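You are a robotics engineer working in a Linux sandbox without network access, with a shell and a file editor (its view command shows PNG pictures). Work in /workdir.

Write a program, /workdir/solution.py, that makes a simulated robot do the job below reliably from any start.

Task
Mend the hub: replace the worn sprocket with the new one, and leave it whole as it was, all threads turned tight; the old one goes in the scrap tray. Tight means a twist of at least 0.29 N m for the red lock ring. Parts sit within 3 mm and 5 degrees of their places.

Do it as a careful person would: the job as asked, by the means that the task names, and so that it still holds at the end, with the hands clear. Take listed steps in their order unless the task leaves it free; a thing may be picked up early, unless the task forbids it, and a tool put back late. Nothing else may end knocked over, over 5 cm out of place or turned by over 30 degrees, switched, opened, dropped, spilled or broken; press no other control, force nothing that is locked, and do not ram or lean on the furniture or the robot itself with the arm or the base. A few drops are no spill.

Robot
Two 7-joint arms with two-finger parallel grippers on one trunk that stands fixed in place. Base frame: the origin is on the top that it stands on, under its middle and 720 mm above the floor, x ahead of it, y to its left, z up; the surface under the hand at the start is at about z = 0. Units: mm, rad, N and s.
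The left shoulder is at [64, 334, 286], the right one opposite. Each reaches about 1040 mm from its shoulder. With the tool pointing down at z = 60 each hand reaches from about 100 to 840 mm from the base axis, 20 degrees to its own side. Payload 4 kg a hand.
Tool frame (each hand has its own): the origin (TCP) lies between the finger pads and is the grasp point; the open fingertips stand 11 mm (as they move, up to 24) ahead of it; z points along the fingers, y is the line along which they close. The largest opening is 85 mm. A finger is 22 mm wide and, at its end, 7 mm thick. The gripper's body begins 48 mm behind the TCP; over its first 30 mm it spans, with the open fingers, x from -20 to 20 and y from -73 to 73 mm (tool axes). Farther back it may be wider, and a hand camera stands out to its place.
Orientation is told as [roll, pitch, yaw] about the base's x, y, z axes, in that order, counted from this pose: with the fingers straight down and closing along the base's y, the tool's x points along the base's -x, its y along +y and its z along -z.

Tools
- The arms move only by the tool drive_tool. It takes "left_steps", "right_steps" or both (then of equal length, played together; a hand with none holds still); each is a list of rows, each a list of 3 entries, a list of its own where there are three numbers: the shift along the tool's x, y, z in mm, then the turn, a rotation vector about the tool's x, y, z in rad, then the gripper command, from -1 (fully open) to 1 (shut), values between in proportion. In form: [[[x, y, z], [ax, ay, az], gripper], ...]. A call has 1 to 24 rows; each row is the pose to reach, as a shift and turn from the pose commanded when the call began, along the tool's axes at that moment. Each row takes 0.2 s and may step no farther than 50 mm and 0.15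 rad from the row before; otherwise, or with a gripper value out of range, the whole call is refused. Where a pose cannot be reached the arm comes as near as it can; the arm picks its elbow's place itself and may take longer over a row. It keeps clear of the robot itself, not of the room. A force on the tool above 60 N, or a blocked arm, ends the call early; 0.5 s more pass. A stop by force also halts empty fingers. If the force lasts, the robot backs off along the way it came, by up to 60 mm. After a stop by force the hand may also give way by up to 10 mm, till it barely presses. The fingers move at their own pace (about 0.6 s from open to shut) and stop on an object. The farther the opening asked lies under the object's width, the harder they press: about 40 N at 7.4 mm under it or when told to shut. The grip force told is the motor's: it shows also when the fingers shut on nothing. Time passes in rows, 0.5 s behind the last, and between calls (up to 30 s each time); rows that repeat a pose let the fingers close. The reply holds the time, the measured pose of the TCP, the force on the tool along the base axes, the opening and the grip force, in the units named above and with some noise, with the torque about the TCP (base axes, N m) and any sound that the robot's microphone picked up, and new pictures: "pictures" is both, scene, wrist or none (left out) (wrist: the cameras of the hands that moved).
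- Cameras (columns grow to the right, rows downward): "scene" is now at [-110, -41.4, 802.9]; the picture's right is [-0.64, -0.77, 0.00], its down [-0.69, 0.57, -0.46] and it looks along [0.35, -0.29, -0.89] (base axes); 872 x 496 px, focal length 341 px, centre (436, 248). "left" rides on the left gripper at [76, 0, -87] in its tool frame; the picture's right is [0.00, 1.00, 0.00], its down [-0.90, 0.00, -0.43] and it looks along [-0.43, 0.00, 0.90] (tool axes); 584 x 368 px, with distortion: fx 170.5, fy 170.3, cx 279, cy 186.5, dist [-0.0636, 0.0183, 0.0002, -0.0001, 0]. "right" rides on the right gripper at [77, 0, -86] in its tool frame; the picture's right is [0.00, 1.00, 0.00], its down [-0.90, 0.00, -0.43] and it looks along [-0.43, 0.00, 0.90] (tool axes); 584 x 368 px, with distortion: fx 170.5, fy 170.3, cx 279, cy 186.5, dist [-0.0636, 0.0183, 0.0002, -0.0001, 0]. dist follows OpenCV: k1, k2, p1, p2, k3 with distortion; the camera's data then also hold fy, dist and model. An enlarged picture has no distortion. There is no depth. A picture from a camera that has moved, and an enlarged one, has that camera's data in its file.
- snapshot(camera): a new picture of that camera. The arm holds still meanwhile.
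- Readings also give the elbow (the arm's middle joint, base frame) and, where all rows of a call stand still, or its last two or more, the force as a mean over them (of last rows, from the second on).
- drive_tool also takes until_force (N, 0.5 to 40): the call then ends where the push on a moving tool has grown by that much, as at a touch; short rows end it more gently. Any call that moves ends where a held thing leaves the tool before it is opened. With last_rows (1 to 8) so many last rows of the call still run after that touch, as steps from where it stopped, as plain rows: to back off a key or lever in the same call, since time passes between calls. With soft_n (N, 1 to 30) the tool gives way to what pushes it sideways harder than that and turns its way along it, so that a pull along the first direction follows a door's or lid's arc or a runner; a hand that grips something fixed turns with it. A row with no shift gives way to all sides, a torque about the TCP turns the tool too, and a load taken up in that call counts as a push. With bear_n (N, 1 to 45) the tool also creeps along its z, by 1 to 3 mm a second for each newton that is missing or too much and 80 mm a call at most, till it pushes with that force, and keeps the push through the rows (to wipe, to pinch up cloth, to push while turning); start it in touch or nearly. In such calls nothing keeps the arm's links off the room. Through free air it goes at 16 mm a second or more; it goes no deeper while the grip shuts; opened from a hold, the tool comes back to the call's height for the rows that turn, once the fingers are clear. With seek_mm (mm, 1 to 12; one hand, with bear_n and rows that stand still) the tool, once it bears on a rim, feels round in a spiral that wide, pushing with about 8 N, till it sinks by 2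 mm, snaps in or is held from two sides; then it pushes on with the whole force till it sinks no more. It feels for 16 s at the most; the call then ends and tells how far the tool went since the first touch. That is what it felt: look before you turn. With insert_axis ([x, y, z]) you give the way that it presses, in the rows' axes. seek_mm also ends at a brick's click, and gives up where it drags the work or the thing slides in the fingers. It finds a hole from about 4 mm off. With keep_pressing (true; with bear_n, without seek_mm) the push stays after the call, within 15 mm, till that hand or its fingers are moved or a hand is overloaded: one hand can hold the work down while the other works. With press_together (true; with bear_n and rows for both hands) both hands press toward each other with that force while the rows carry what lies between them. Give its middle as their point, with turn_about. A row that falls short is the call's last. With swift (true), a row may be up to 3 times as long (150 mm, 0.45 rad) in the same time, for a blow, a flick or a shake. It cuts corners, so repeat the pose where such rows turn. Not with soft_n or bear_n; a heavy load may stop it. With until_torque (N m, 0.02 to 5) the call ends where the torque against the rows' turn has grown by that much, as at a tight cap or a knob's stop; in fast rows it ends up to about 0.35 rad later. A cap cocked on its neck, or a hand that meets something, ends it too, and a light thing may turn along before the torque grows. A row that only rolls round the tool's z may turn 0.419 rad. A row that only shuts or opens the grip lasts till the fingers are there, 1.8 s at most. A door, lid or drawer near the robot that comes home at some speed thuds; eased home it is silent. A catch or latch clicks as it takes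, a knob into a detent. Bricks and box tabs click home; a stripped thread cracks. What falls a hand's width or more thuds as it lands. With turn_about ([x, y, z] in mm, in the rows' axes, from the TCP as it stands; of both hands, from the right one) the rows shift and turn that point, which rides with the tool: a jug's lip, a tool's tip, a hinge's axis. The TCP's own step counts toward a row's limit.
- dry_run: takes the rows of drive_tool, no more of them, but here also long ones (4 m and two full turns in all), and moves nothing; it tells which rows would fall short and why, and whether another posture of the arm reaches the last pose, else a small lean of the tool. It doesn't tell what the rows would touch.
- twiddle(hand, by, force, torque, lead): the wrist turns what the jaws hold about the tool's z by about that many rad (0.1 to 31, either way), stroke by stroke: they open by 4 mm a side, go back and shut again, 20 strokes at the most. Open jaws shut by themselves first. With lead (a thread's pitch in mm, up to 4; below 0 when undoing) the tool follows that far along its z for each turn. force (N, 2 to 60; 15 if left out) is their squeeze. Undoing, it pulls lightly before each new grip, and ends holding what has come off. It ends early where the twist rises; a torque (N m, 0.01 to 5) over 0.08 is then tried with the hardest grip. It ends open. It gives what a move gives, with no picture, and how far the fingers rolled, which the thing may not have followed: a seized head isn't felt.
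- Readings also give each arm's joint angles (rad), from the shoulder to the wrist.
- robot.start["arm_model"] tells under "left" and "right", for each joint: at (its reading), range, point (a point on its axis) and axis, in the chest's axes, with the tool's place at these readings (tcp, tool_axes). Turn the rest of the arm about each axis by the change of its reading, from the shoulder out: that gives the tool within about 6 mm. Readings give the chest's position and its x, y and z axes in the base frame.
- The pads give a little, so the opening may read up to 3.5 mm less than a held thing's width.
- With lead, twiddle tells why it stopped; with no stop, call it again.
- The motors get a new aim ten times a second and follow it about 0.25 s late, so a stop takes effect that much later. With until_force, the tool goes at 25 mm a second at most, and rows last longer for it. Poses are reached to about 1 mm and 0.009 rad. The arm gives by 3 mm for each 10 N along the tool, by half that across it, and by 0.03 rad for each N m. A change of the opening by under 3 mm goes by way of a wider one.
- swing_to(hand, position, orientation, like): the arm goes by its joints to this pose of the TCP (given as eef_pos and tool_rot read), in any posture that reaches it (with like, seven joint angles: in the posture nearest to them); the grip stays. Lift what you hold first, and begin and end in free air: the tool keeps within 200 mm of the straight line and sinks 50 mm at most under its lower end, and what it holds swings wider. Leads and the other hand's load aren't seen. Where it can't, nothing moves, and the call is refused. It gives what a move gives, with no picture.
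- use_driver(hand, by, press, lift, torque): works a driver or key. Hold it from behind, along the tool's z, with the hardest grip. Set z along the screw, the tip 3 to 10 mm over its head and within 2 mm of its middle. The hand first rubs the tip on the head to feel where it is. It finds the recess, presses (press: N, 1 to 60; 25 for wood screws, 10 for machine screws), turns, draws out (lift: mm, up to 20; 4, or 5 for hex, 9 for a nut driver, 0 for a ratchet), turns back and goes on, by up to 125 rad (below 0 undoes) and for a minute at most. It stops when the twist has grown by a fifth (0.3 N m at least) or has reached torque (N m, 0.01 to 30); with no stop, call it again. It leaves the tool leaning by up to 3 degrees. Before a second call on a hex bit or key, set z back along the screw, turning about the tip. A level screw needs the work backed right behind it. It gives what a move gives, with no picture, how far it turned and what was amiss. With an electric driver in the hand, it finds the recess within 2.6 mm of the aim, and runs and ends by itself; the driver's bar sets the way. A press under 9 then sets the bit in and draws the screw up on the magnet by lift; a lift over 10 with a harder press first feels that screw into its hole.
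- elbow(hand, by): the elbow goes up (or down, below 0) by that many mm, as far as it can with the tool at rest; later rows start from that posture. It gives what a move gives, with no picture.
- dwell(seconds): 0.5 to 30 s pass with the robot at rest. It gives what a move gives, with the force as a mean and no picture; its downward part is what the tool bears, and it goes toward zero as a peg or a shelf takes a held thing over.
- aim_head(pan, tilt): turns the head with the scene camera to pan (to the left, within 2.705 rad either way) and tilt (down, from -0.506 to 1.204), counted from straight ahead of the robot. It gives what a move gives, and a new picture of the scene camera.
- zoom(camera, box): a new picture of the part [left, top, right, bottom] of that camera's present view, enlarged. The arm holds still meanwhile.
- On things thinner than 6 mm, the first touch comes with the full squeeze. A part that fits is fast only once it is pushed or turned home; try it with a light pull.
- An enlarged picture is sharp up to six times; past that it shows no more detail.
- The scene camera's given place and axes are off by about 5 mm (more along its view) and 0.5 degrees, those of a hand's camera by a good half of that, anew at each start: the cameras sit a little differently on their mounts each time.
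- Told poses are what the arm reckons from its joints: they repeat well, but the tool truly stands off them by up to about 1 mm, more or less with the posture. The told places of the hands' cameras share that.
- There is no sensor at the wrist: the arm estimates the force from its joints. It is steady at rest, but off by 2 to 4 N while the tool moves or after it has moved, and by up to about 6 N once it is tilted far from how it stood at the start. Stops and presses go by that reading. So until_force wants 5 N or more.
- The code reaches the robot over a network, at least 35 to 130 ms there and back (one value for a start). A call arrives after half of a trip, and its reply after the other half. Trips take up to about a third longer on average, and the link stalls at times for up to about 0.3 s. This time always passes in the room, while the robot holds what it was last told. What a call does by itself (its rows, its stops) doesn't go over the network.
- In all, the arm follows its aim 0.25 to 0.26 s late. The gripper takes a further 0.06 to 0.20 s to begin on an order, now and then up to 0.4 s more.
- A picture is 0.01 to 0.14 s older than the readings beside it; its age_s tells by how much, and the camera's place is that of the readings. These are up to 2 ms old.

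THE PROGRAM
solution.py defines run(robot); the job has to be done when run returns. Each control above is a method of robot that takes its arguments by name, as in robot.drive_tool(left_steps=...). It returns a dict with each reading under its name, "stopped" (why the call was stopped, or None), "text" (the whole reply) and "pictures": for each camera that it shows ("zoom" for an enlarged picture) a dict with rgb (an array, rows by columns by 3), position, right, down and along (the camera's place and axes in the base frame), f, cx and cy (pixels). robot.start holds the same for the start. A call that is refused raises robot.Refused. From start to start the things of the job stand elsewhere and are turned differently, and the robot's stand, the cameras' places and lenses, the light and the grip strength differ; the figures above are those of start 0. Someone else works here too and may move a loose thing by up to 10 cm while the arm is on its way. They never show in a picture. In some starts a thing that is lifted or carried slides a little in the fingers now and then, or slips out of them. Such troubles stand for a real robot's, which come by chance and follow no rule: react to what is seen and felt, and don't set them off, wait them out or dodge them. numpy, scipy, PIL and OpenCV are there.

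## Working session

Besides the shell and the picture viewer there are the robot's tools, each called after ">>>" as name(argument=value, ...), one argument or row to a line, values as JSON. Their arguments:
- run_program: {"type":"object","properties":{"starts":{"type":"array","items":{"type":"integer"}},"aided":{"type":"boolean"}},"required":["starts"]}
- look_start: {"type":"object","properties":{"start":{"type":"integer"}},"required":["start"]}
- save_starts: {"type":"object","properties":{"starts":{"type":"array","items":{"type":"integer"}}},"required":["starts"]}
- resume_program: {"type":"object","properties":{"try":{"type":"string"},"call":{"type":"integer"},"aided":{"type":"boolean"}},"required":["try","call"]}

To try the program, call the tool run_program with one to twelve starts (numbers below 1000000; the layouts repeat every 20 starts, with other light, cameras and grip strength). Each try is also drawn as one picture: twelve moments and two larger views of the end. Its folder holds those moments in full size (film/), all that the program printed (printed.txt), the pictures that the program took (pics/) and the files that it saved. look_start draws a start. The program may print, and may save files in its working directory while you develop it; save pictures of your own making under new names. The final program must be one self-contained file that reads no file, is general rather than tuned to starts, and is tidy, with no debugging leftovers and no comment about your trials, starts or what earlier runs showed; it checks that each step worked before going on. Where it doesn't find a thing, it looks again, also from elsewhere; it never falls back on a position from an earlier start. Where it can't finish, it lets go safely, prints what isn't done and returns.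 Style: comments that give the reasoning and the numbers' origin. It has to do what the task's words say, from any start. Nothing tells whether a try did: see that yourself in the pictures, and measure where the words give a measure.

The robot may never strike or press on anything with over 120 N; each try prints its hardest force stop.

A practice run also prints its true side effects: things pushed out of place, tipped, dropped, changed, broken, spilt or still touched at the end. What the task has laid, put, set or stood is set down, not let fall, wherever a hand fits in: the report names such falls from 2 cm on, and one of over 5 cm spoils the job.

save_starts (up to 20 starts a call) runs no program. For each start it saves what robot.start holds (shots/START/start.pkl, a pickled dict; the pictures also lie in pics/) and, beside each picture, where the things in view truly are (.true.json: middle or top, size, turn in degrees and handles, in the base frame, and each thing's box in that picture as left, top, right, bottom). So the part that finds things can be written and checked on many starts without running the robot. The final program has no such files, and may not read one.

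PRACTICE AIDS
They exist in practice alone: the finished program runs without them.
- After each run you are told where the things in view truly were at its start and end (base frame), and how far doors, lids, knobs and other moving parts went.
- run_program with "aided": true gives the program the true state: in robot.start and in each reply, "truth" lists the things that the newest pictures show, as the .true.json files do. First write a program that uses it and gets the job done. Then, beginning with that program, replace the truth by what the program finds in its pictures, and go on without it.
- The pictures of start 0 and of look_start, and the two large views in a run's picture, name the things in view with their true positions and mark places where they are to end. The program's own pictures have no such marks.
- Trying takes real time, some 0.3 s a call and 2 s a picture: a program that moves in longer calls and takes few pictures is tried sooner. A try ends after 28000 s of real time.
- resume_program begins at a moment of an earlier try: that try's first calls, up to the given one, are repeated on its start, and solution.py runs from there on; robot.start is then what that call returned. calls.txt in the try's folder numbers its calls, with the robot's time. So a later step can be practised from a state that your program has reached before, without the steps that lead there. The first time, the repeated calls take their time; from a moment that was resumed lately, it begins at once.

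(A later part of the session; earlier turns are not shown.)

```bash
cd /workdir; cut -c1-170 runs/009_start1/log.txt
```

```text
swing [ 0.44 -0.14  0.5   1.42  0.07  1.84 -3.06] [ 0.34  0.71  0.    1.18  0.    1.26 -0.  ] [0.333, 0.705, -0.003, 1.178, 0.002, 1.255, -0.003] 9.8
gripped #12 t=19.2 left [600.1, 139.7, 92.9] [0.0, -0.009, 0.604] F [-0.1, 0.1, 0.9] T [-0.54, -0.28, 0.02] w 55.6 18.3
break #13 t=20.5 left [600.0, 139.7, 92.9] [0.0, -0.003, 0.628] F [0.5, -2.2, 0.7] T [0.0, -0.18, -0.25] w 55.6 18.4
break #14 t=21.5 left [600.0, 139.7, 92.9] [0.0, -0.005, 0.66] F [1.5, -2.8, 0.5] T [-0.19, -0.07, -0.26] w 55.6 18.1
break #15 t=22.6 left [599.9, 139.7, 92.9] [0.0, -0.004, 0.695] F [1.9, -2.9, 0.0] T [-0.43, -0.17, -0.06] w 55.6 17.4
break #16 t=23.6 left [599.9, 139.7, 92.9] [-0.002, -0.003, 0.728] F [2.8, -3.7, -0.2] T [0.05, 0.17, -0.09] w 55.6 18.4
 #17 t=27.6 left [600.0, 139.2, 94.1] [0.002, -0.004, -1.278] F [0.7, -1.4, -0.9] T [-0.37, -0.36, -0.11] w 55.6 16.9
[0.859, 1.056, 1.133, 1.349, -0.955, 1.314, -1.571]
gripped #23 t=37.7 left [600.6, 140.2, 94.7] [0.009, 0.007, 0.601] F [0.3, 0.0, 3.3] T [0.03, 0.37, -0.06] w 55.6 17.7
 #24 t=41.9 left [600.3, 138.9, 95.5] [-0.002, -0.003, -1.277] F [-4.6, 0.5, 1.7] T [-0.26, 0.1, -0.06] w 55.6 18.2
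[0.866, 1.07, 1.164, 1.344, -0.979, 1.34, -1.56]
gripped #30 t=51.0 left [599.9, 139.9, 95.9] [-0.002, -0.007, 0.602] F [1.5, 0.4, 0.7] T [-0.24, 0.24, -0.12] w 55.2 18.1
 #31 t=55.1 left [600.0, 139.8, 97.2] [0.002, -0.002, -1.276] F [0.9, -1.7, 0.3] T [-0.27, 0.12, -0.07] w 54.3 12.8
[0.867, 1.066, 1.164, 1.349, -0.976, 1.335, -1.562]
gripped #37 t=64.5 left [599.6, 139.5, 96.9] [-0.001, 0.004, 0.607] F [0.1, 1.8, 3.1] T [-0.38, 0.06, -0.25] w 56.0 20.3
 #38 t=68.6 left [600.1, 139.6, 98.1] [0.002, 0.0, -1.272] F [2.6, -1.1, 2.1] T [0.01, 0.02, 0.04] w 56.0 20.7
[0.866, 1.063, 1.162, 1.346, -0.969, 1.335, -1.569]
gripped #44 t=77.7 left [600.0, 139.8, 98.7] [-0.002, 0.0, 0.604] F [-0.3, 1.9, 1.7] T [-0.45, 0.2, 0.01] w 54.9 17.5
 #45 t=82.3 left [600.1, 139.8, 99.6] [0.002, -0.003, -1.272] F [2.6, -1.8, -0.2] T [-0.27, 0.2, -0.02] w 54.9 13.9
[0.866, 1.061, 1.162, 1.346, -0.97, 1.34, -1.567]
pull #46 t=83.4 left [600.1, 139.8, 99.6] [0.0, -0.003, -1.274] F [4.2, -1.9, -5.2] T [-0.37, 0.14, -0.08] w 54.9 13.6
gripped #53 t=93.1 left [599.4, 139.8, 99.0] [-0.005, -0.002, 0.606] F [0.7, 0.9, -0.4] T [-0.21, -0.06, -0.2] w 55.6 17.5
 #54 t=97.2 left [599.6, 140.1, 100.0] [0.004, -0.001, -1.277] F [0.5, 1.4, -1.4] T [-0.27, 0.16, -0.03] w 55.6 17.9
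[0.867, 1.059, 1.162, 1.347, -0.967, 1.335, -1.564]
pull #55 t=98.3 left [599.4, 140.1, 102.8] [0.004, -0.002, -1.281] F [-0.5, 1.7, 0.0] T [-0.4, -0.07, -0.12] w 55.6 17.9
     off red lock ring [600.0, 140.0, 119.0] -109.0 0
  STOP drive_tool stopped in row 6 (left hand): the force on the tool changed by as much as was asked; the commanded pose now lies on the row's line, as far along as the 
ring down #63 t=108.1 left [430.1, 310.1, 23.0] [0.002, 0.0, 2.798] F [0.7, 0.9, 2.4] T [-0.21, 0.16, -0.02] w 55.2 17.6
      red lock ring [430.0, 310.0, 8.0] 121.0 0
swing [-0.43  0.39 -0.63  1.94  0.29  0.9  -0.01] [-0.06  0.6   0.    1.93 -1.35  0.71  2.24] [-0.079, 0.602, -0.023, 1.932, -1.332, 0.7, 2.227] 7.5
in #75 t=123.9 left [583.8, 167.1, 83.5] [0.003, 0.786, 2.095] F [0.9, 3.6, 0.3] T [-0.16, 0.12, -0.26] w 80.3 0.1
shut #76 t=125.7 left [584.7, 166.6, 85.5] [0.001, 0.789, 2.094] F [-0.6, 1.7, 3.3] T [-0.04, 0.06, -0.27] w 72.0 23.0
up #79 t=129.1 left [584.4, 167.4, 129.0] [0.009, 0.787, 2.101] F [0.7, 2.7, -0.7] T [-0.21, 0.08, -0.4] w 72.0 22.2
     up black chain guard [599.0, 141.0, 110.0] 180.0 1
over #83 t=132.3 left [605.4, 374.4, 130.3] [0.0, 0.782, 2.449] F [0.7, 1.0, 0.5] T [0.1, 0.12, -0.2] w 72.0 23.0
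     over black chain guard [629.0, 355.0, 111.0] -160.0 0
down #86 t=136.7 left [607.1, 374.6, 23.8] [0.002, 0.787, 2.438] F [0.1, 1.7, 2.8] T [0.29, 0.17, -0.33] w 72.0 22.6
     down black chain guard [630.0, 355.0, 5.0] -161.0 0
     left black chain guard [630.0, 355.0, 5.0] -160.0 0
in #102 t=149.2 left [585.2, 165.3, 75.7] [-0.011, 0.787, 2.084] F [2.2, 1.9, -0.3] T [-0.16, 0.47, -0.31] w 77.2 0.0
shut #103 t=151.1 left [585.3, 165.3, 77.2] [-0.007, 0.787, 2.086] F [1.5, 2.4, 2.9] T [-0.2, 0.23, -0.44] w 68.0 22.7
up #106 t=155.0 left [585.2, 166.4, 129.8] [0.002, 0.782, 2.093] F [-0.6, 1.7, -2.0] T [-0.15, -0.08, -0.35] w 68.0 22.3
     up worn sprocket [600.0, 141.0, 111.0] 180.0 3
over #110 t=159.2 left [384.1, 133.9, 131.8] [0.0, 0.787, 1.049] F [0.4, 4.1, 0.1] T [-0.24, 0.07, 0.19] w 68.0 22.3
     over worn sprocket [370.0, 109.0, 113.0] 120.0 3
down #113 t=163.4 left [384.9, 135.6, 24.2] [-0.005, 0.784, 1.045] F [0.2, 5.1, 0.4] T [-0.6, 0.24, 0.38] w 68.0 23.0
     down worn sprocket [370.0, 111.0, 6.0] 120.0 0
     left worn sprocket [370.0, 111.0, 6.0] 120.0 0
      new sprocket [789.0, 250.0, 21.0] -158.0 0
      new sprocket [789.0, 250.0, 21.0] -158.0 0
in #138 t=181.0 left [764.7, 268.1, 36.0] [0.0, 0.787, 2.484] F [-0.2, 1.3, -0.2] T [-0.02, -0.01, -0.25] w 77.6 0.0
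shut #139 t=182.3 left [765.7, 268.0, 38.3] [0.002, 0.791, 2.482] F [-1.1, 0.9, 3.0] T [-0.04, 0.17, -0.23] w 68.0 23.0
up #142 t=188.1 left [765.1, 267.9, 130.4] [-0.007, 0.78, 2.466] F [-0.7, 1.7, -1.0] T [0.05, -0.1, -0.22] w 68.0 22.5
     up new sprocket [788.0, 250.0, 112.0] -159.0 1
over #146 t=191.4 left [585.4, 164.0, 131.5] [0.0, 0.794, 2.1] F [-0.3, 3.1, -0.6] T [0.0, 0.3, -0.26] w 68.0 22.4
     over new sprocket [600.0, 139.0, 114.0] -180.0 0
     hover new sprocket [600.0, 140.0, 91.0] 179.0 0
down #154 t=199.2 left [585.4, 165.2, 77.8] [0.0, 0.785, 2.096] F [2.1, 0.7, 1.5] T [-0.28, 0.27, -0.29] w 68.0 23.5
     down new sprocket [600.0, 140.0, 60.0] 180.0 0
     left new sprocket [600.0, 140.0, 60.0] -180.0 0
      black chain guard [630.0, 355.0, 5.0] -160.0 0
in #170 t=212.4 left [606.5, 374.6, 21.5] [0.004, 0.782, 2.448] F [-0.7, 0.7, 0.8] T [0.16, 0.12, -0.24] w 82.4 0.0
shut #171 t=214.2 left [606.9, 374.7, 23.5] [-0.005, 0.782, 2.443] F [-1.1, 1.7, 3.1] T [0.0, 0.0, -0.14] w 72.0 22.9
up #175 t=221.2 left [605.8, 374.6, 129.0] [0.004, 0.789, 2.442] F [-1.0, 0.7, -1.4] T [-0.01, -0.03, -0.33] w 72.0 22.7
     up black chain guard [629.0, 355.0, 110.0] -160.0 1
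over #179 t=224.4 left [585.3, 165.8, 129.7] [0.004, 0.78, 2.101] F [-0.3, 3.8, -0.5] T [-0.27, 0.03, -0.19] w 72.0 22.7
     over black chain guard [600.0, 140.0, 109.0] -180.0 3
     hover black chain guard [599.0, 141.0, 97.0] 180.0 3
down #187 t=232.7 left [585.3, 166.4, 85.5] [-0.003, 0.791, 2.094] F [0.1, 3.0, 3.6] T [-0.29, 0.18, -0.27] w 72.0 22.4
     down black chain guard [600.0, 140.0, 67.0] -180.0 0
     left black chain guard [600.0, 140.0, 67.0] -180.0 0
swing [-0.1   0.62 -0.07  1.94 -1.35  0.66  2.25] [0.05 0.36 0.   1.99 0.   0.79 0.28] [0.065, 0.358, 0.028, 1.991, -0.021, 0.798, 0.316] 6.5
      red lock ring [430.0, 310.0, 8.0] 121.0 0
ring #205 t=252.1 left [430.3, 309.5, 22.9] [-0.001, 0.009, 2.798] F [-0.3, 1.7, 0.9] T [-0.43, 0.03, 0.03] w 55.2 18.0
      red lock ring [600.0, 139.0, 110.0] -115.0 1
  STOP drive_tool stopped in row 8 (left hand): the force on the tool changed by as much as was asked; the commanded pose now lies on the row's line, as far along as the 
on thread #220 t=266.8 left [599.8, 140.2, 99.7] [-0.002, -0.002, -1.281] F [0.3, 1.5, 0.9] T [-0.21, -0.02, 0.1] w 54.9 17.5
      red lock ring [600.0, 140.0, 85.0] -115.0 0
in #222 t=271.1 left [599.3, 139.4, 98.6] [0.0, 0.002, 0.6] F [-1.9, 0.1, -0.2] T [-0.37, 0.23, 0.05] w 54.9 14.2
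      red lock ring [600.0, 140.0, 84.0] -8.0 0
gripped #229 t=282.3 left [599.8, 140.4, 98.1] [0.003, 0.0, -1.274] F [-0.1, 1.0, 1.1] T [-0.27, 0.11, 0.06] w 55.6 6.9
in #230 t=286.5 left [600.2, 139.9, 97.7] [0.0, -0.005, 0.605] F [0.3, -0.4, 0.0] T [-0.29, 0.22, 0.05] w 54.0 4.1
      red lock ring [600.0, 140.0, 83.0] 110.0 0
gripped #237 t=295.9 left [599.8, 140.6, 97.7] [0.0, 0.0, -1.276] F [0.9, 0.1, 0.6] T [-0.19, 0.15, -0.02] w 56.0 7.0
in #238 t=300.2 left [600.3, 140.2, 96.9] [0.002, -0.003, 0.608] F [-0.5, 0.9, 0.6] T [-0.3, 0.14, -0.03] w 54.0 2.8
      red lock ring [600.0, 140.0, 82.0] -130.0 0
gripped #245 t=309.3 left [599.6, 141.0, 95.7] [0.003, 0.005, -1.287] F [-0.5, 2.7, 0.7] T [-0.23, 0.03, -0.19] w 56.0 6.8
in #246 t=313.4 left [600.8, 140.4, 95.6] [0.001, -0.005, 0.599] F [1.6, 0.5, 1.0] T [-0.4, 0.08, -0.16] w 54.0 3.1
      red lock ring [600.0, 140.0, 81.0] -11.0 0
gripped #253 t=322.4 left [600.1, 139.8, 96.4] [-0.003, 0.0, -1.279] F [1.1, 2.5, -0.7] T [-0.51, 0.22, -0.09] w 56.0 6.8
in #254 t=326.8 left [599.9, 139.8, 95.5] [-0.002, 0.002, 0.6] F [0.6, -0.8, 1.0] T [-0.03, 0.23, -0.09] w 54.0 3.3
      red lock ring [600.0, 140.0, 80.0] 110.0 0
gripped #261 t=336.1 left [599.8, 140.3, 93.6] [-0.004, 0.0, -1.276] F [1.6, 0.0, 0.1] T [-0.18, 0.39, 0.01] w 56.0 7.2
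in #262 t=340.4 left [601.4, 140.9, 93.6] [-0.002, -0.003, 0.604] F [2.5, 0.2, 0.0] T [-0.18, 0.21, -0.06] w 55.6 5.5
      red lock ring [600.0, 140.0, 79.0] -123.0 0
gripped #269 t=349.5 left [599.9, 140.0, 93.2] [-0.005, 0.005, -1.272] F [-0.9, 2.2, 0.3] T [-0.5, 0.32, 0.06] w 55.2 4.1
  STOP drive_tool stopped in row 7 (left hand): the torque grew by the amount asked; the commanded pose is now the measured one
in #270 t=353.2 left [600.2, 139.8, 91.1] [0.002, -0.002, 3.07] F [0.3, 1.6, -1.0] T [-0.31, 0.17, -0.25] w 55.6 5.7
      red lock ring [600.0, 140.0, 79.0] -131.0 0
dwell #272 t=355.0 left [600.3, 139.8, 91.1] [0.0, -0.003, 3.07] F [1.1, 1.7, -1.1] T [-0.31, 0.08, -0.21] w 55.6 5.0
open #274 t=357.6 left [600.3, 139.7, 91.1] [0.0, -0.003, 3.07] F [0.0, 1.0, 0.2] T [-0.35, 0.11, -0.1] w 66.0 0.1
regrip #277 t=362.2 left [600.3, 139.9, 91.1] [0.0, -0.005, -2.709] F [1.6, 0.8, 0.5] T [-0.35, 0.23, 0.01] w 55.6 22.5
tighten #278 t=363.1 left [600.3, 139.9, 91.1] [0.0, -0.005, -2.709] F [1.8, 0.9, 0.7] T [-0.28, 0.15, 0.14] w 55.6 22.5
      red lock ring [600.0, 140.0, 79.0] -131.0 0
tighten #280 t=364.1 left [600.3, 139.9, 91.1] [0.0, -0.005, -2.711] F [1.8, -0.2, 0.8] T [-0.08, 0.2, 0.35] w 55.6 22.5
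      red lock ring [600.0, 140.0, 79.0] -131.0 0
tighten #282 t=365.0 left [600.2, 139.9, 91.0] [0.0, -0.004, -2.719] F [1.2, -0.1, 0.5] T [-0.17, 0.12, 0.59] w 55.6 22.7
      red lock ring [600.0, 140.0, 79.0] -132.0 0
tighten #284 t=366.0 left [600.3, 139.9, 91.0] [0.0, -0.003, -2.728] F [1.2, -0.4, 0.9] T [-0.21, 0.02, 0.72] w 55.6 22.1
      red lock ring [600.0, 140.0, 79.0] -132.0 0
tighten #286 t=367.0 left [600.3, 139.9, 91.0] [0.0, -0.004, -2.737] F [1.1, 0.0, 0.8] T [-0.17, 0.22, 0.58] w 55.6 22.1
      red lock ring [600.0, 140.0, 79.0] -133.0 0
tighten #288 t=368.0 left [600.3, 139.9, 91.0] [0.0, -0.003, -2.751] F [0.9, 0.3, 1.1] T [-0.29, 0.37, 0.71] w 55.6 22.3
      red lock ring [600.0, 140.0, 79.0] -133.0 0
tighten #290 t=368.9 left [600.3, 139.9, 91.0] [0.0, -0.004, -2.758] F [1.1, 0.2, 0.1] T [-0.37, 0.15, 0.62] w 55.6 22.2
      red lock ring [600.0, 140.0, 79.0] -134.0 0
tighten #292 t=369.9 left [600.3, 139.9, 91.0] [0.0, -0.004, -2.763] F [0.6, 0.9, 0.6] T [-0.47, 0.36, 0.73] w 55.6 22.7
      red lock ring [600.0, 140.0, 79.0] -134.0 0
tighten #294 t=370.9 left [600.3, 139.9, 91.0] [0.0, -0.004, -2.775] F [0.9, 0.6, 0.3] T [-0.21, 0.18, 0.77] w 55.6 22.7
      red lock ring [600.0, 140.0, 79.0] -135.0 0
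tighten #296 t=371.9 left [600.3, 139.9, 91.0] [0.0, -0.003, -2.786] F [0.5, 0.9, 0.1] T [-0.39, 0.15, 0.87] w 55.6 22.2
      red lock ring [600.0, 140.0, 79.0] -135.0 0
```

```bash
cd /workdir; tail -4 runs/009_start1/log.txt | cut -c1-150; echo; grep -A14 "on thread" runs/009_start11/log.txt | cut -c1-150; tail -5 runs/009_start11/log.txt| cut -c1-150; echo; grep -v "^\[" runs/009_start16/log.txt | sed -n '2,8p;18,34p' | cut -c1-150; for s in 6 7 10; do grep "^tighten\|^regrip" runs/009_start$s/log.txt | sed 's/.*\] \[.*, \(.*\)\] F.*T \[.*, \(.*\)\] w.*/\1:\2/' | tr '\n' ' '; echo; grep "^break" runs/009_start$s/log.txt | sed 's/.*\] \[.*, \(.*\)\] F.*T \[.*, \(.*\)\] w.*/\1:\2/' | tr '\n' ' '; echo;  done; P=runs/009_start1/pics; ls $P | grep zoom.png | tr '\n' ' '
```

```text
tighten #294 t=370.9 left [600.3, 139.9, 91.0] [0.0, -0.004, -2.775] F [0.9, 0.6, 0.3] T [-0.21, 0.18, 0.77] w 55.6 22.7
      red lock ring [600.0, 140.0, 79.0] -135.0 0
tighten #296 t=371.9 left [600.3, 139.9, 91.0] [0.0, -0.003, -2.786] F [0.5, 0.9, 0.1] T [-0.39, 0.15, 0.87] w 55.6 22.2
      red lock ring [600.0, 140.0, 79.0] -135.0 0

on thread #215 t=270.1 left [599.6, 90.3, 100.0] [-0.004, 0.0, -1.358] F [-0.7, -1.1, 1.8] T [0.13, -0.36, 0.19] w 56.2 25.2
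      red lock ring [600.0, 90.0, 85.0] -109.0 0
in #217 t=274.7 left [599.4, 89.5, 99.0] [-0.002, 0.005, 0.522] F [-2.3, -0.5, 0.4] T [-0.03, -0.28, 0.18] w 56.2 25.4
      red lock ring [600.0, 90.0, 84.0] -1.0 0
gripped #223 t=283.3 left [599.9, 89.9, 98.8] [-0.002, -0.002, -1.358] F [-0.2, 0.2, -0.2] T [-0.1, 0.0, -0.06] w 54.4 7.0
  STOP drive_tool stopped in row 6 (left hand): the torque grew by the amount asked; the commanded pose is now the measured one
in #224 t=286.3 left [600.4, 89.9, 98.2] [-0.002, 0.0, -3.007] F [-0.3, 0.8, 1.0] T [-0.26, 0.07, 0.05] w 54.0 5.2
      red lock ring [600.0, 90.0, 84.0] -97.0 0
dwell #226 t=288.1 left [600.4, 89.9, 98.2] [-0.002, 0.0, -3.007] F [-0.2, 1.0, 1.1] T [-0.26, 0.09, 0.09] w 54.0 4.7
open #228 t=290.8 left [600.4, 89.9, 98.1] [-0.002, 0.0, -3.007] F [-0.4, 0.9, 1.3] T [-0.28, 0.08, 0.12] w 65.9 0.0
regrip #231 t=295.5 left [600.2, 90.0, 98.5] [-0.004, -0.002, -2.513] F [-0.5, 0.4, 1.0] T [-0.14, -0.13, -0.01] w 54.4 25.6
tighten #232 t=296.3 left [600.2, 90.0, 98.5] [-0.004, -0.002, -2.52] F [-0.9, 0.7, 0.4] T [-0.19, -0.2, -0.03] w 54.4 26.1
      red lock ring [600.0, 90.0, 84.0] -98.0 0
tighten #234 t=297.3 left [600.2, 90.0, 98.5] [-0.004, -0.002, -2.529] F [-1.0, 0.9, 0.4] T [-0.21, -0.16, 0.0] w 54.4 25.8
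      red lock ring [600.0, 90.0, 84.0] -98.0 0
      red lock ring [600.0, 90.0, 84.0] -102.0 0
tighten #252 t=306.3 left [600.3, 89.9, 98.5] [-0.007, -0.002, -2.616] F [0.2, 1.6, 1.3] T [-0.16, -0.02, 0.27] w 54.4 25.8
      red lock ring [600.0, 90.0, 84.0] -103.0 0
tighten #254 t=307.3 left [600.3, 89.9, 98.5] [-0.007, -0.002, -2.623] F [-0.2, 1.7, 1.4] T [-0.19, 0.02, 0.29] w 54.4 25.5
      red lock ring [600.0, 90.0, 84.0] -104.0 0

gripped #12 t=17.5 left [600.4, 89.8, 92.9] [0.003, 0.0, 0.522] F [-0.6, 1.7, 2.6] T [-0.22, 0.05, -0.01] w 56.0 22.6
break #13 t=18.5 left [600.4, 89.8, 92.9] [0.004, 0.0, 0.548] F [0.7, 0.6, 2.4] T [0.33, 0.49, 0.01] w 56.0 22.5
break #14 t=19.5 left [600.4, 89.9, 92.8] [0.004, 0.0, 0.583] F [-0.4, 1.5, 1.2] T [-0.52, -0.13, -0.2] w 56.0 22.8
break #15 t=21.2 left [600.4, 89.9, 92.9] [0.003, 0.0, 0.612] F [-0.6, 1.5, 0.7] T [-0.48, -0.23, -0.09] w 56.0 22.8
break #16 t=22.2 left [600.3, 90.0, 93.0] [0.004, 0.0, 0.644] F [-0.5, 1.9, 0.5] T [-0.16, -0.11, 0.0] w 56.0 22.4
 #17 t=26.4 left [599.4, 88.2, 94.1] [0.002, -0.003, -1.354] F [-3.7, 1.9, -2.6] T [-0.16, -0.26, 0.05] w 56.0 21.9
gripped #21 t=35.0 left [599.9, 89.6, 94.4] [0.002, -0.003, 0.524] F [0.9, -0.4, 1.0] T [0.16, 0.31, -0.02] w 54.7 16.3
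 #48 t=91.3 left [599.6, 88.8, 99.8] [0.002, 0.004, -1.354] F [-0.7, -0.5, 0.2] T [-0.1, 0.02, -0.16] w 56.0 22.5
pull #49 t=92.3 left [599.3, 89.3, 101.1] [0.002, 0.003, -1.358] F [-0.2, -2.3, -2.0] T [-0.17, 0.05, -0.11] w 56.0 21.9
gripped #56 t=102.2 left [600.2, 90.0, 100.4] [0.002, 0.003, 0.525] F [1.1, 1.3, 0.7] T [-0.3, 0.06, 0.03] w 55.3 18.1
 #57 t=106.4 left [600.0, 88.7, 101.9] [-0.004, -0.003, -1.36] F [-1.9, -1.7, 0.9] T [-0.03, 0.15, 0.0] w 55.3 17.9
pull #58 t=108.1 left [599.3, 89.2, 103.3] [-0.005, 0.0, -1.365] F [1.7, 1.0, 0.7] T [-0.21, 0.21, 0.04] w 55.3 18.8
gripped #65 t=119.3 left [599.9, 89.6, 100.1] [-0.003, 0.006, 0.527] F [-1.6, 0.8, 0.4] T [-0.08, -0.16, 0.01] w 56.0 16.6
  STOP drive_tool stopped in row 4 (left hand): the held thing left the tool; the commanded pose is now the measured one
 #66 t=121.0 left [599.0, 90.8, 99.1] [0.009, 0.0, 1.78] F [-0.3, 2.9, -0.1] T [-0.22, 0.07, -0.1] w 56.0 16.2
pull #67 t=122.0 left [598.9, 90.9, 99.2] [0.009, 0.005, 1.782] F [1.1, 4.2, -6.9] T [-0.32, -0.01, -0.1] w 56.0 21.8
     off red lock ring [600.0, 90.0, 85.0] 135.0 0
ring down #83 t=139.4 left [589.1, 105.0, 119.1] [-0.014, -0.005, -1.087] F [0.3, 0.8, 0.7] T [-0.13, 0.04, -0.09] w 65.9 0.0
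      red lock ring [600.0, 90.0, 85.0] 135.0 0
swing [-0.05  1.49 -2.01  1.2   1.63  2.    3.06] [ 0.06  0.6   0.    1.93 -1.43  0.64  2.22] [0.045, 0.599, -0.021, 1.937, -1.424, 0.625, 2.213] 9.69
in #95 t=157.1 left [584.6, 117.0, 83.4] [-0.004, 0.778, 2.098] F [0.6, 2.8, -0.5] T [-0.44, -0.05, -0.41] w 80.0 0.0
shut #96 t=158.8 left [584.6, 115.2, 85.5] [-0.002, 0.784, 2.094] F [-0.2, 1.7, 2.9] T [-0.45, -0.05, -0.21] w 72.0 22.4
  STOP drive_tool stopped in row 10 (left hand): the held thing left the tool; the commanded pose is now the measured one
up #99 t=161.4 left [585.5, 117.9, 117.6] [-0.014, 0.791, 2.089] F [-1.1, 3.5, 2.3] T [-0.52, 0.09, -0.47] w 0.0 17.4
-0.99:0.38 -0.991:0.71 -0.997:0.75 -1.007:0.77 -1.017:0.77 -1.026:0.52 -1.037:0.68 -1.052:0.69 -1.057:0.45 -1.068:0.61 -1.078:0.65 -1.085:0.62 -1.098:0.65 
0.629:0.03 0.663:0.22 0.695:0.09 0.728:0.21 
-1.471:-0.26 -1.471:-0.27 -1.475:-0.23 -1.48:0.13 -1.487:0.15 -1.499:0.49 -1.505:0.2 -1.517:0.21 -1.525:0.58 -1.536:0.57 -1.545:0.41 -1.553:0.66 -1.562:0.54 
0.466:-0.4 0.497:-0.24 0.528:-0.13 0.56:-0.11 
-1.0:0.47 -1.0:0.52 -1.002:0.45 -1.012:0.6 -1.022:0.73 -1.033:0.64 -1.044:0.71 -1.055:0.76 -1.063:0.77 -1.073:0.7 -1.085:0.79 -1.094:0.63 -1.105:0.69 
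0.59:-0.04 0.625:-0.03 0.656:-0.12 0.689:0.02 
006_zoom.png 009_zoom.png 073_zoom.png 089_zoom.png 096_zoom.png 100_zoom.png 112_zoom.png 119_zoom.png 126_zoom.png 131_zoom.png 142_zoom.png 146_zoom.png 149_zoom.png 159_zoom.png 166_zoom.png 170_zoom.png 178_zoom.png 186_zoom.png 195_zoom.png 201_zoom.png 206_zoom.png 214_zoom.png 222_zoom.png 231_zoom.png 237_zoom.png 246_zoom.png 
```

```bash
cd /workdir; ls; ls dev; cat dev/lib.py; cat dev/kin.py; cat dev/mk.sh
```

```text
dev
pics
runs
shots
solution.py
start0
e1.py
e2.py
e3.py
e4.py
e5.py
e6.py
k0.py
k1.py
kin.py
lib.py
mk.sh
u.py
view.py
import math, pickle
import numpy as np
import cv2
from scipy.spatial.transform import Rotation as Rot
np.set_printoptions(precision=2, suppress=True, linewidth=160)
R0=np.diag([-1.,1.,-1.])
def rpy2R(a): return Rot.from_euler('xyz',a).as_matrix()@R0
def R2rpy(R): return Rot.from_matrix(R@R0).as_euler('xyz')
def rv(v): return Rot.from_rotvec(v).as_matrix()
def Rz(a): return rv([0,0,a])
def unit(v): v=np.asarray(v,float); return v/np.linalg.norm(v)
def frame(z,x):
    z=unit(z); x=np.asarray(x,float); x=unit(x-z*(x@z)); return np.column_stack([x,np.cross(z,x),z])
def gcmd(w): return float(np.clip(1-2*w/85.,-1,1))
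class Bot:
    def __init__(s,robot):
        s.r=robot; s.s=dict(robot.start); s.g={'left':-1.,'right':-1.}; s.n=0
    def call(s,name,**k):
        r=getattr(s.r,name)(**k); s.n+=1
        s.s.update({a:b for a,b in r.items()})
        if r.get('stopped'): print('  STOP',name,r['stopped'])
        return r
    def pose(s,h): return np.array(s.s[h+'_eef_pos'],float), rpy2R(s.s[h+'_tool_rot'])
    def show(s,h,tag=''):
        print(tag,'#%d t=%.1f'%(s.n,s.s['time']),h,s.s[h+'_eef_pos'],s.s[h+'_tool_rot'],'F',s.s[h+'_force'],'T',s.s[h+'_wrist_torque'],'w',s.s[h+'_gripper_width'],s.s[h+'_gripper_force'])
    def truth(s,tag=''):
        r=s.call('snapshot',camera='scene')
        t=r.get('truth')
        if isinstance(t,dict): t=t['things']
        out={}
        for th in t or []:
            if 'centre' in th:
                out[th['name']]=th
        print(tag,'truth',[(k,v['centre'],v['yaw'],v['tilt']) for k,v in out.items() if k not in('leaflet','scrap tray')])
        return out
    def move(s,tg,step=30.,astep=0.12,grip=None,**k):
        "tg: hand->(p,R)"
        if grip: s.g.update(grip)
        st={h:s.pose(h) for h in tg}
        d={h:(np.asarray(tg[h][0],float)-st[h][0],Rot.from_matrix(tg[h][1]@st[h][1].T).as_rotvec()) for h in tg}
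        n=max(1,max(int(math.ceil(max(np.linalg.norm(a)/step,np.linalg.norm(b)/astep))) for a,b in d.values()))
        i=0
        while i<n:
            m=min(24,n-i); a={}
            for h in tg:
                p0=st[h][0]+d[h][0]*i/n; Q=rv(d[h][1]*i/n)@st[h][1]
                a[h+'_steps']=[[(Q.T@(d[h][0]*j/n)).tolist(),(Q.T@(d[h][1]*j/n)).tolist(),s.g[h]] for j in range(1,m+1)]
            r=s.call('drive_tool',**a,**k); i+=m
            if r['stopped']: break
        return r
    def go(s,h,p,R=None,**k):
        if R is None: R=s.pose(h)[1]
        return s.move({h:(p,R)},**k)
    def shift(s,dd,**k):
        return s.move({h:(s.pose(h)[0]+np.asarray(d,float),s.pose(h)[1]) for h,d in dd.items()},**k)
    def grip(s,h,w,n=3):
        s.g[h]=gcmd(w)
        return s.call('drive_tool',**{h+'_steps':[[[0,0,0],[0,0,0],s.g[h]]]*n})
    def swing(s,h,p,R,**k):
        return s.call('swing_to',hand=h,position=list(map(float,p)),orientation=R2rpy(R).tolist(),**k)
    def zoom_at(s,cam,P,half):
        pic=s.call('snapshot',camera=cam)['pictures'][cam]
        u,v=project(pic,np.array([P],float))[0]
        H,W=pic['rgb'].shape[:2]; hw=half*W/H
        u=np.clip(u,hw,W-hw); v=np.clip(v,half,H-half)
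        return s.call('zoom',camera=cam,box=[float(u-hw),float(v-half),float(u+hw),float(v+half)])['pictures']['zoom']
def project(pic,P):
    d=np.asarray(P,float)-np.asarray(pic['position'])
    z=d@np.asarray(pic['along']); x=d@np.asarray(pic['right'])/z; y=d@np.asarray(pic['down'])/z
    if pic.get('dist') is not None:
        k1,k2,p1,p2,k3=pic['dist']; r2=x*x+y*y; f=1+r2*(k1+r2*(k2+r2*k3))
        x,y=x*f+2*p1*x*y+p2*(r2+2*x*x),y*f+p1*(r2+2*y*y)+2*p2*x*y
    return np.stack([pic['f']*x+pic['cx'],pic.get('fy',pic['f'])*y+pic['cy']],-1)
def tip(w): return 11+math.sqrt(57.5**2-(w/2-5.5)**2)-44
def dirv(deg): return np.array([math.cos(math.radians(deg)),math.sin(math.radians(deg)),0])
Z=np.array([0,0,1.])
def down(yaw): return Rz(yaw)@R0
def ring_truth(b):
    r=b.call('snapshot',camera='left'); print('    ',[(t['centre'],t['yaw'],t['tilt'],t['foot_top_z']) for t in r['truth'] if t['name']=='red lock ring'])
def roll(b,h,ang,dz=0,step=0.3,**k):
    n=int(math.ceil(abs(ang)/step))
    return b.call('drive_tool',**{h+'_steps':[[[0,0,dz*i/n],[0,0,ang*i/n],b.g[h]] for i in range(1,n+1)]},**k)
SH={'left':np.array([60,330,286.]),'right':np.array([60,-330,286.])}
def wedge(deg,a=45):
    a=math.radians(a); d=dirv(deg); return frame(d*math.sin(a)-Z*math.cos(a),d)
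def dry(b,h,poses):
    p0,Q=b.pose(h)
    rows=[[(Q.T@(np.array(p)-p0)).tolist(),Rot.from_matrix(Q.T@R).as_rotvec().tolist(),b.g[h]] for p,R in poses]
    try: r=b.r.dry_run(**{h+'_steps':rows})
    except b.r.Refused as e: print('refused',e); return
    print({k:v for k,v in r.items() if k!='truth'})
L1,L2,L3=420.8,314.3,309.5
SG={'left':np.array([-1,1,1,1,1,1,1.]),'right':np.array([1,1,-1,1,-1,1,-1.])}
LIM=np.array([3.05,2.2,3.05,2.53,3.05,2.04,3.05])
def rot(ax,a):
    return Rot.from_rotvec(np.outer(a,np.eye(3)[ax])).as_matrix()
def fk(h,q):
    a=q*SG[h]
    A=rot(2,a[:,0])@rot(1,a[:,1]); E=SH[h]+L1*A[:,:,2]
    A=A@rot(2,a[:,2])@rot(1,a[:,3]); W=E+L2*A[:,:,2]
    A=A@rot(2,a[:,4])@rot(1,a[:,5])@rot(2,a[:,6]+np.pi)
    return E,W,W+L3*A[:,:,2],A
def ik(h,p,R,a3,flip):
    w=p-L3*R[:,:,2]-SH[h]
    c=((w*w).sum(1)-L1**2-L2**2)/(2*L1*L2); a4=np.arccos(np.clip(c,-1,1))
    vx,vy,vz=L2*np.sin(a4)*np.cos(a3),L2*np.sin(a4)*np.sin(a3),L1+L2*np.cos(a4)
    x=np.sqrt(np.maximum(w[:,0]**2+w[:,1]**2-vy**2,0))
    a1=np.arctan2(w[:,1],w[:,0])-np.arctan2(vy,x); a2=np.arctan2(x,w[:,2])-np.arctan2(vx,vz)
    a3=a3+0*a1
    A=rot(2,a1)@rot(1,a2)@rot(2,a3)@rot(1,a4)
    M=A.transpose(0,2,1)@R@Rz(np.pi)
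    a5=np.arctan2(flip*M[:,1,2],flip*M[:,0,2]); a6=flip*np.arccos(np.clip(M[:,2,2],-1,1)); a7=np.arctan2(flip*M[:,2,1],-flip*M[:,2,0])
    q=np.stack([a1,a2,a3,a4,a5,a6,a7],1)*SG[h]
    return np.unwrap((q+np.pi)%(2*np.pi)-np.pi,axis=0)
#!/bin/bash
cat /workdir/dev/lib.py "$@" > /workdir/solution.py
```

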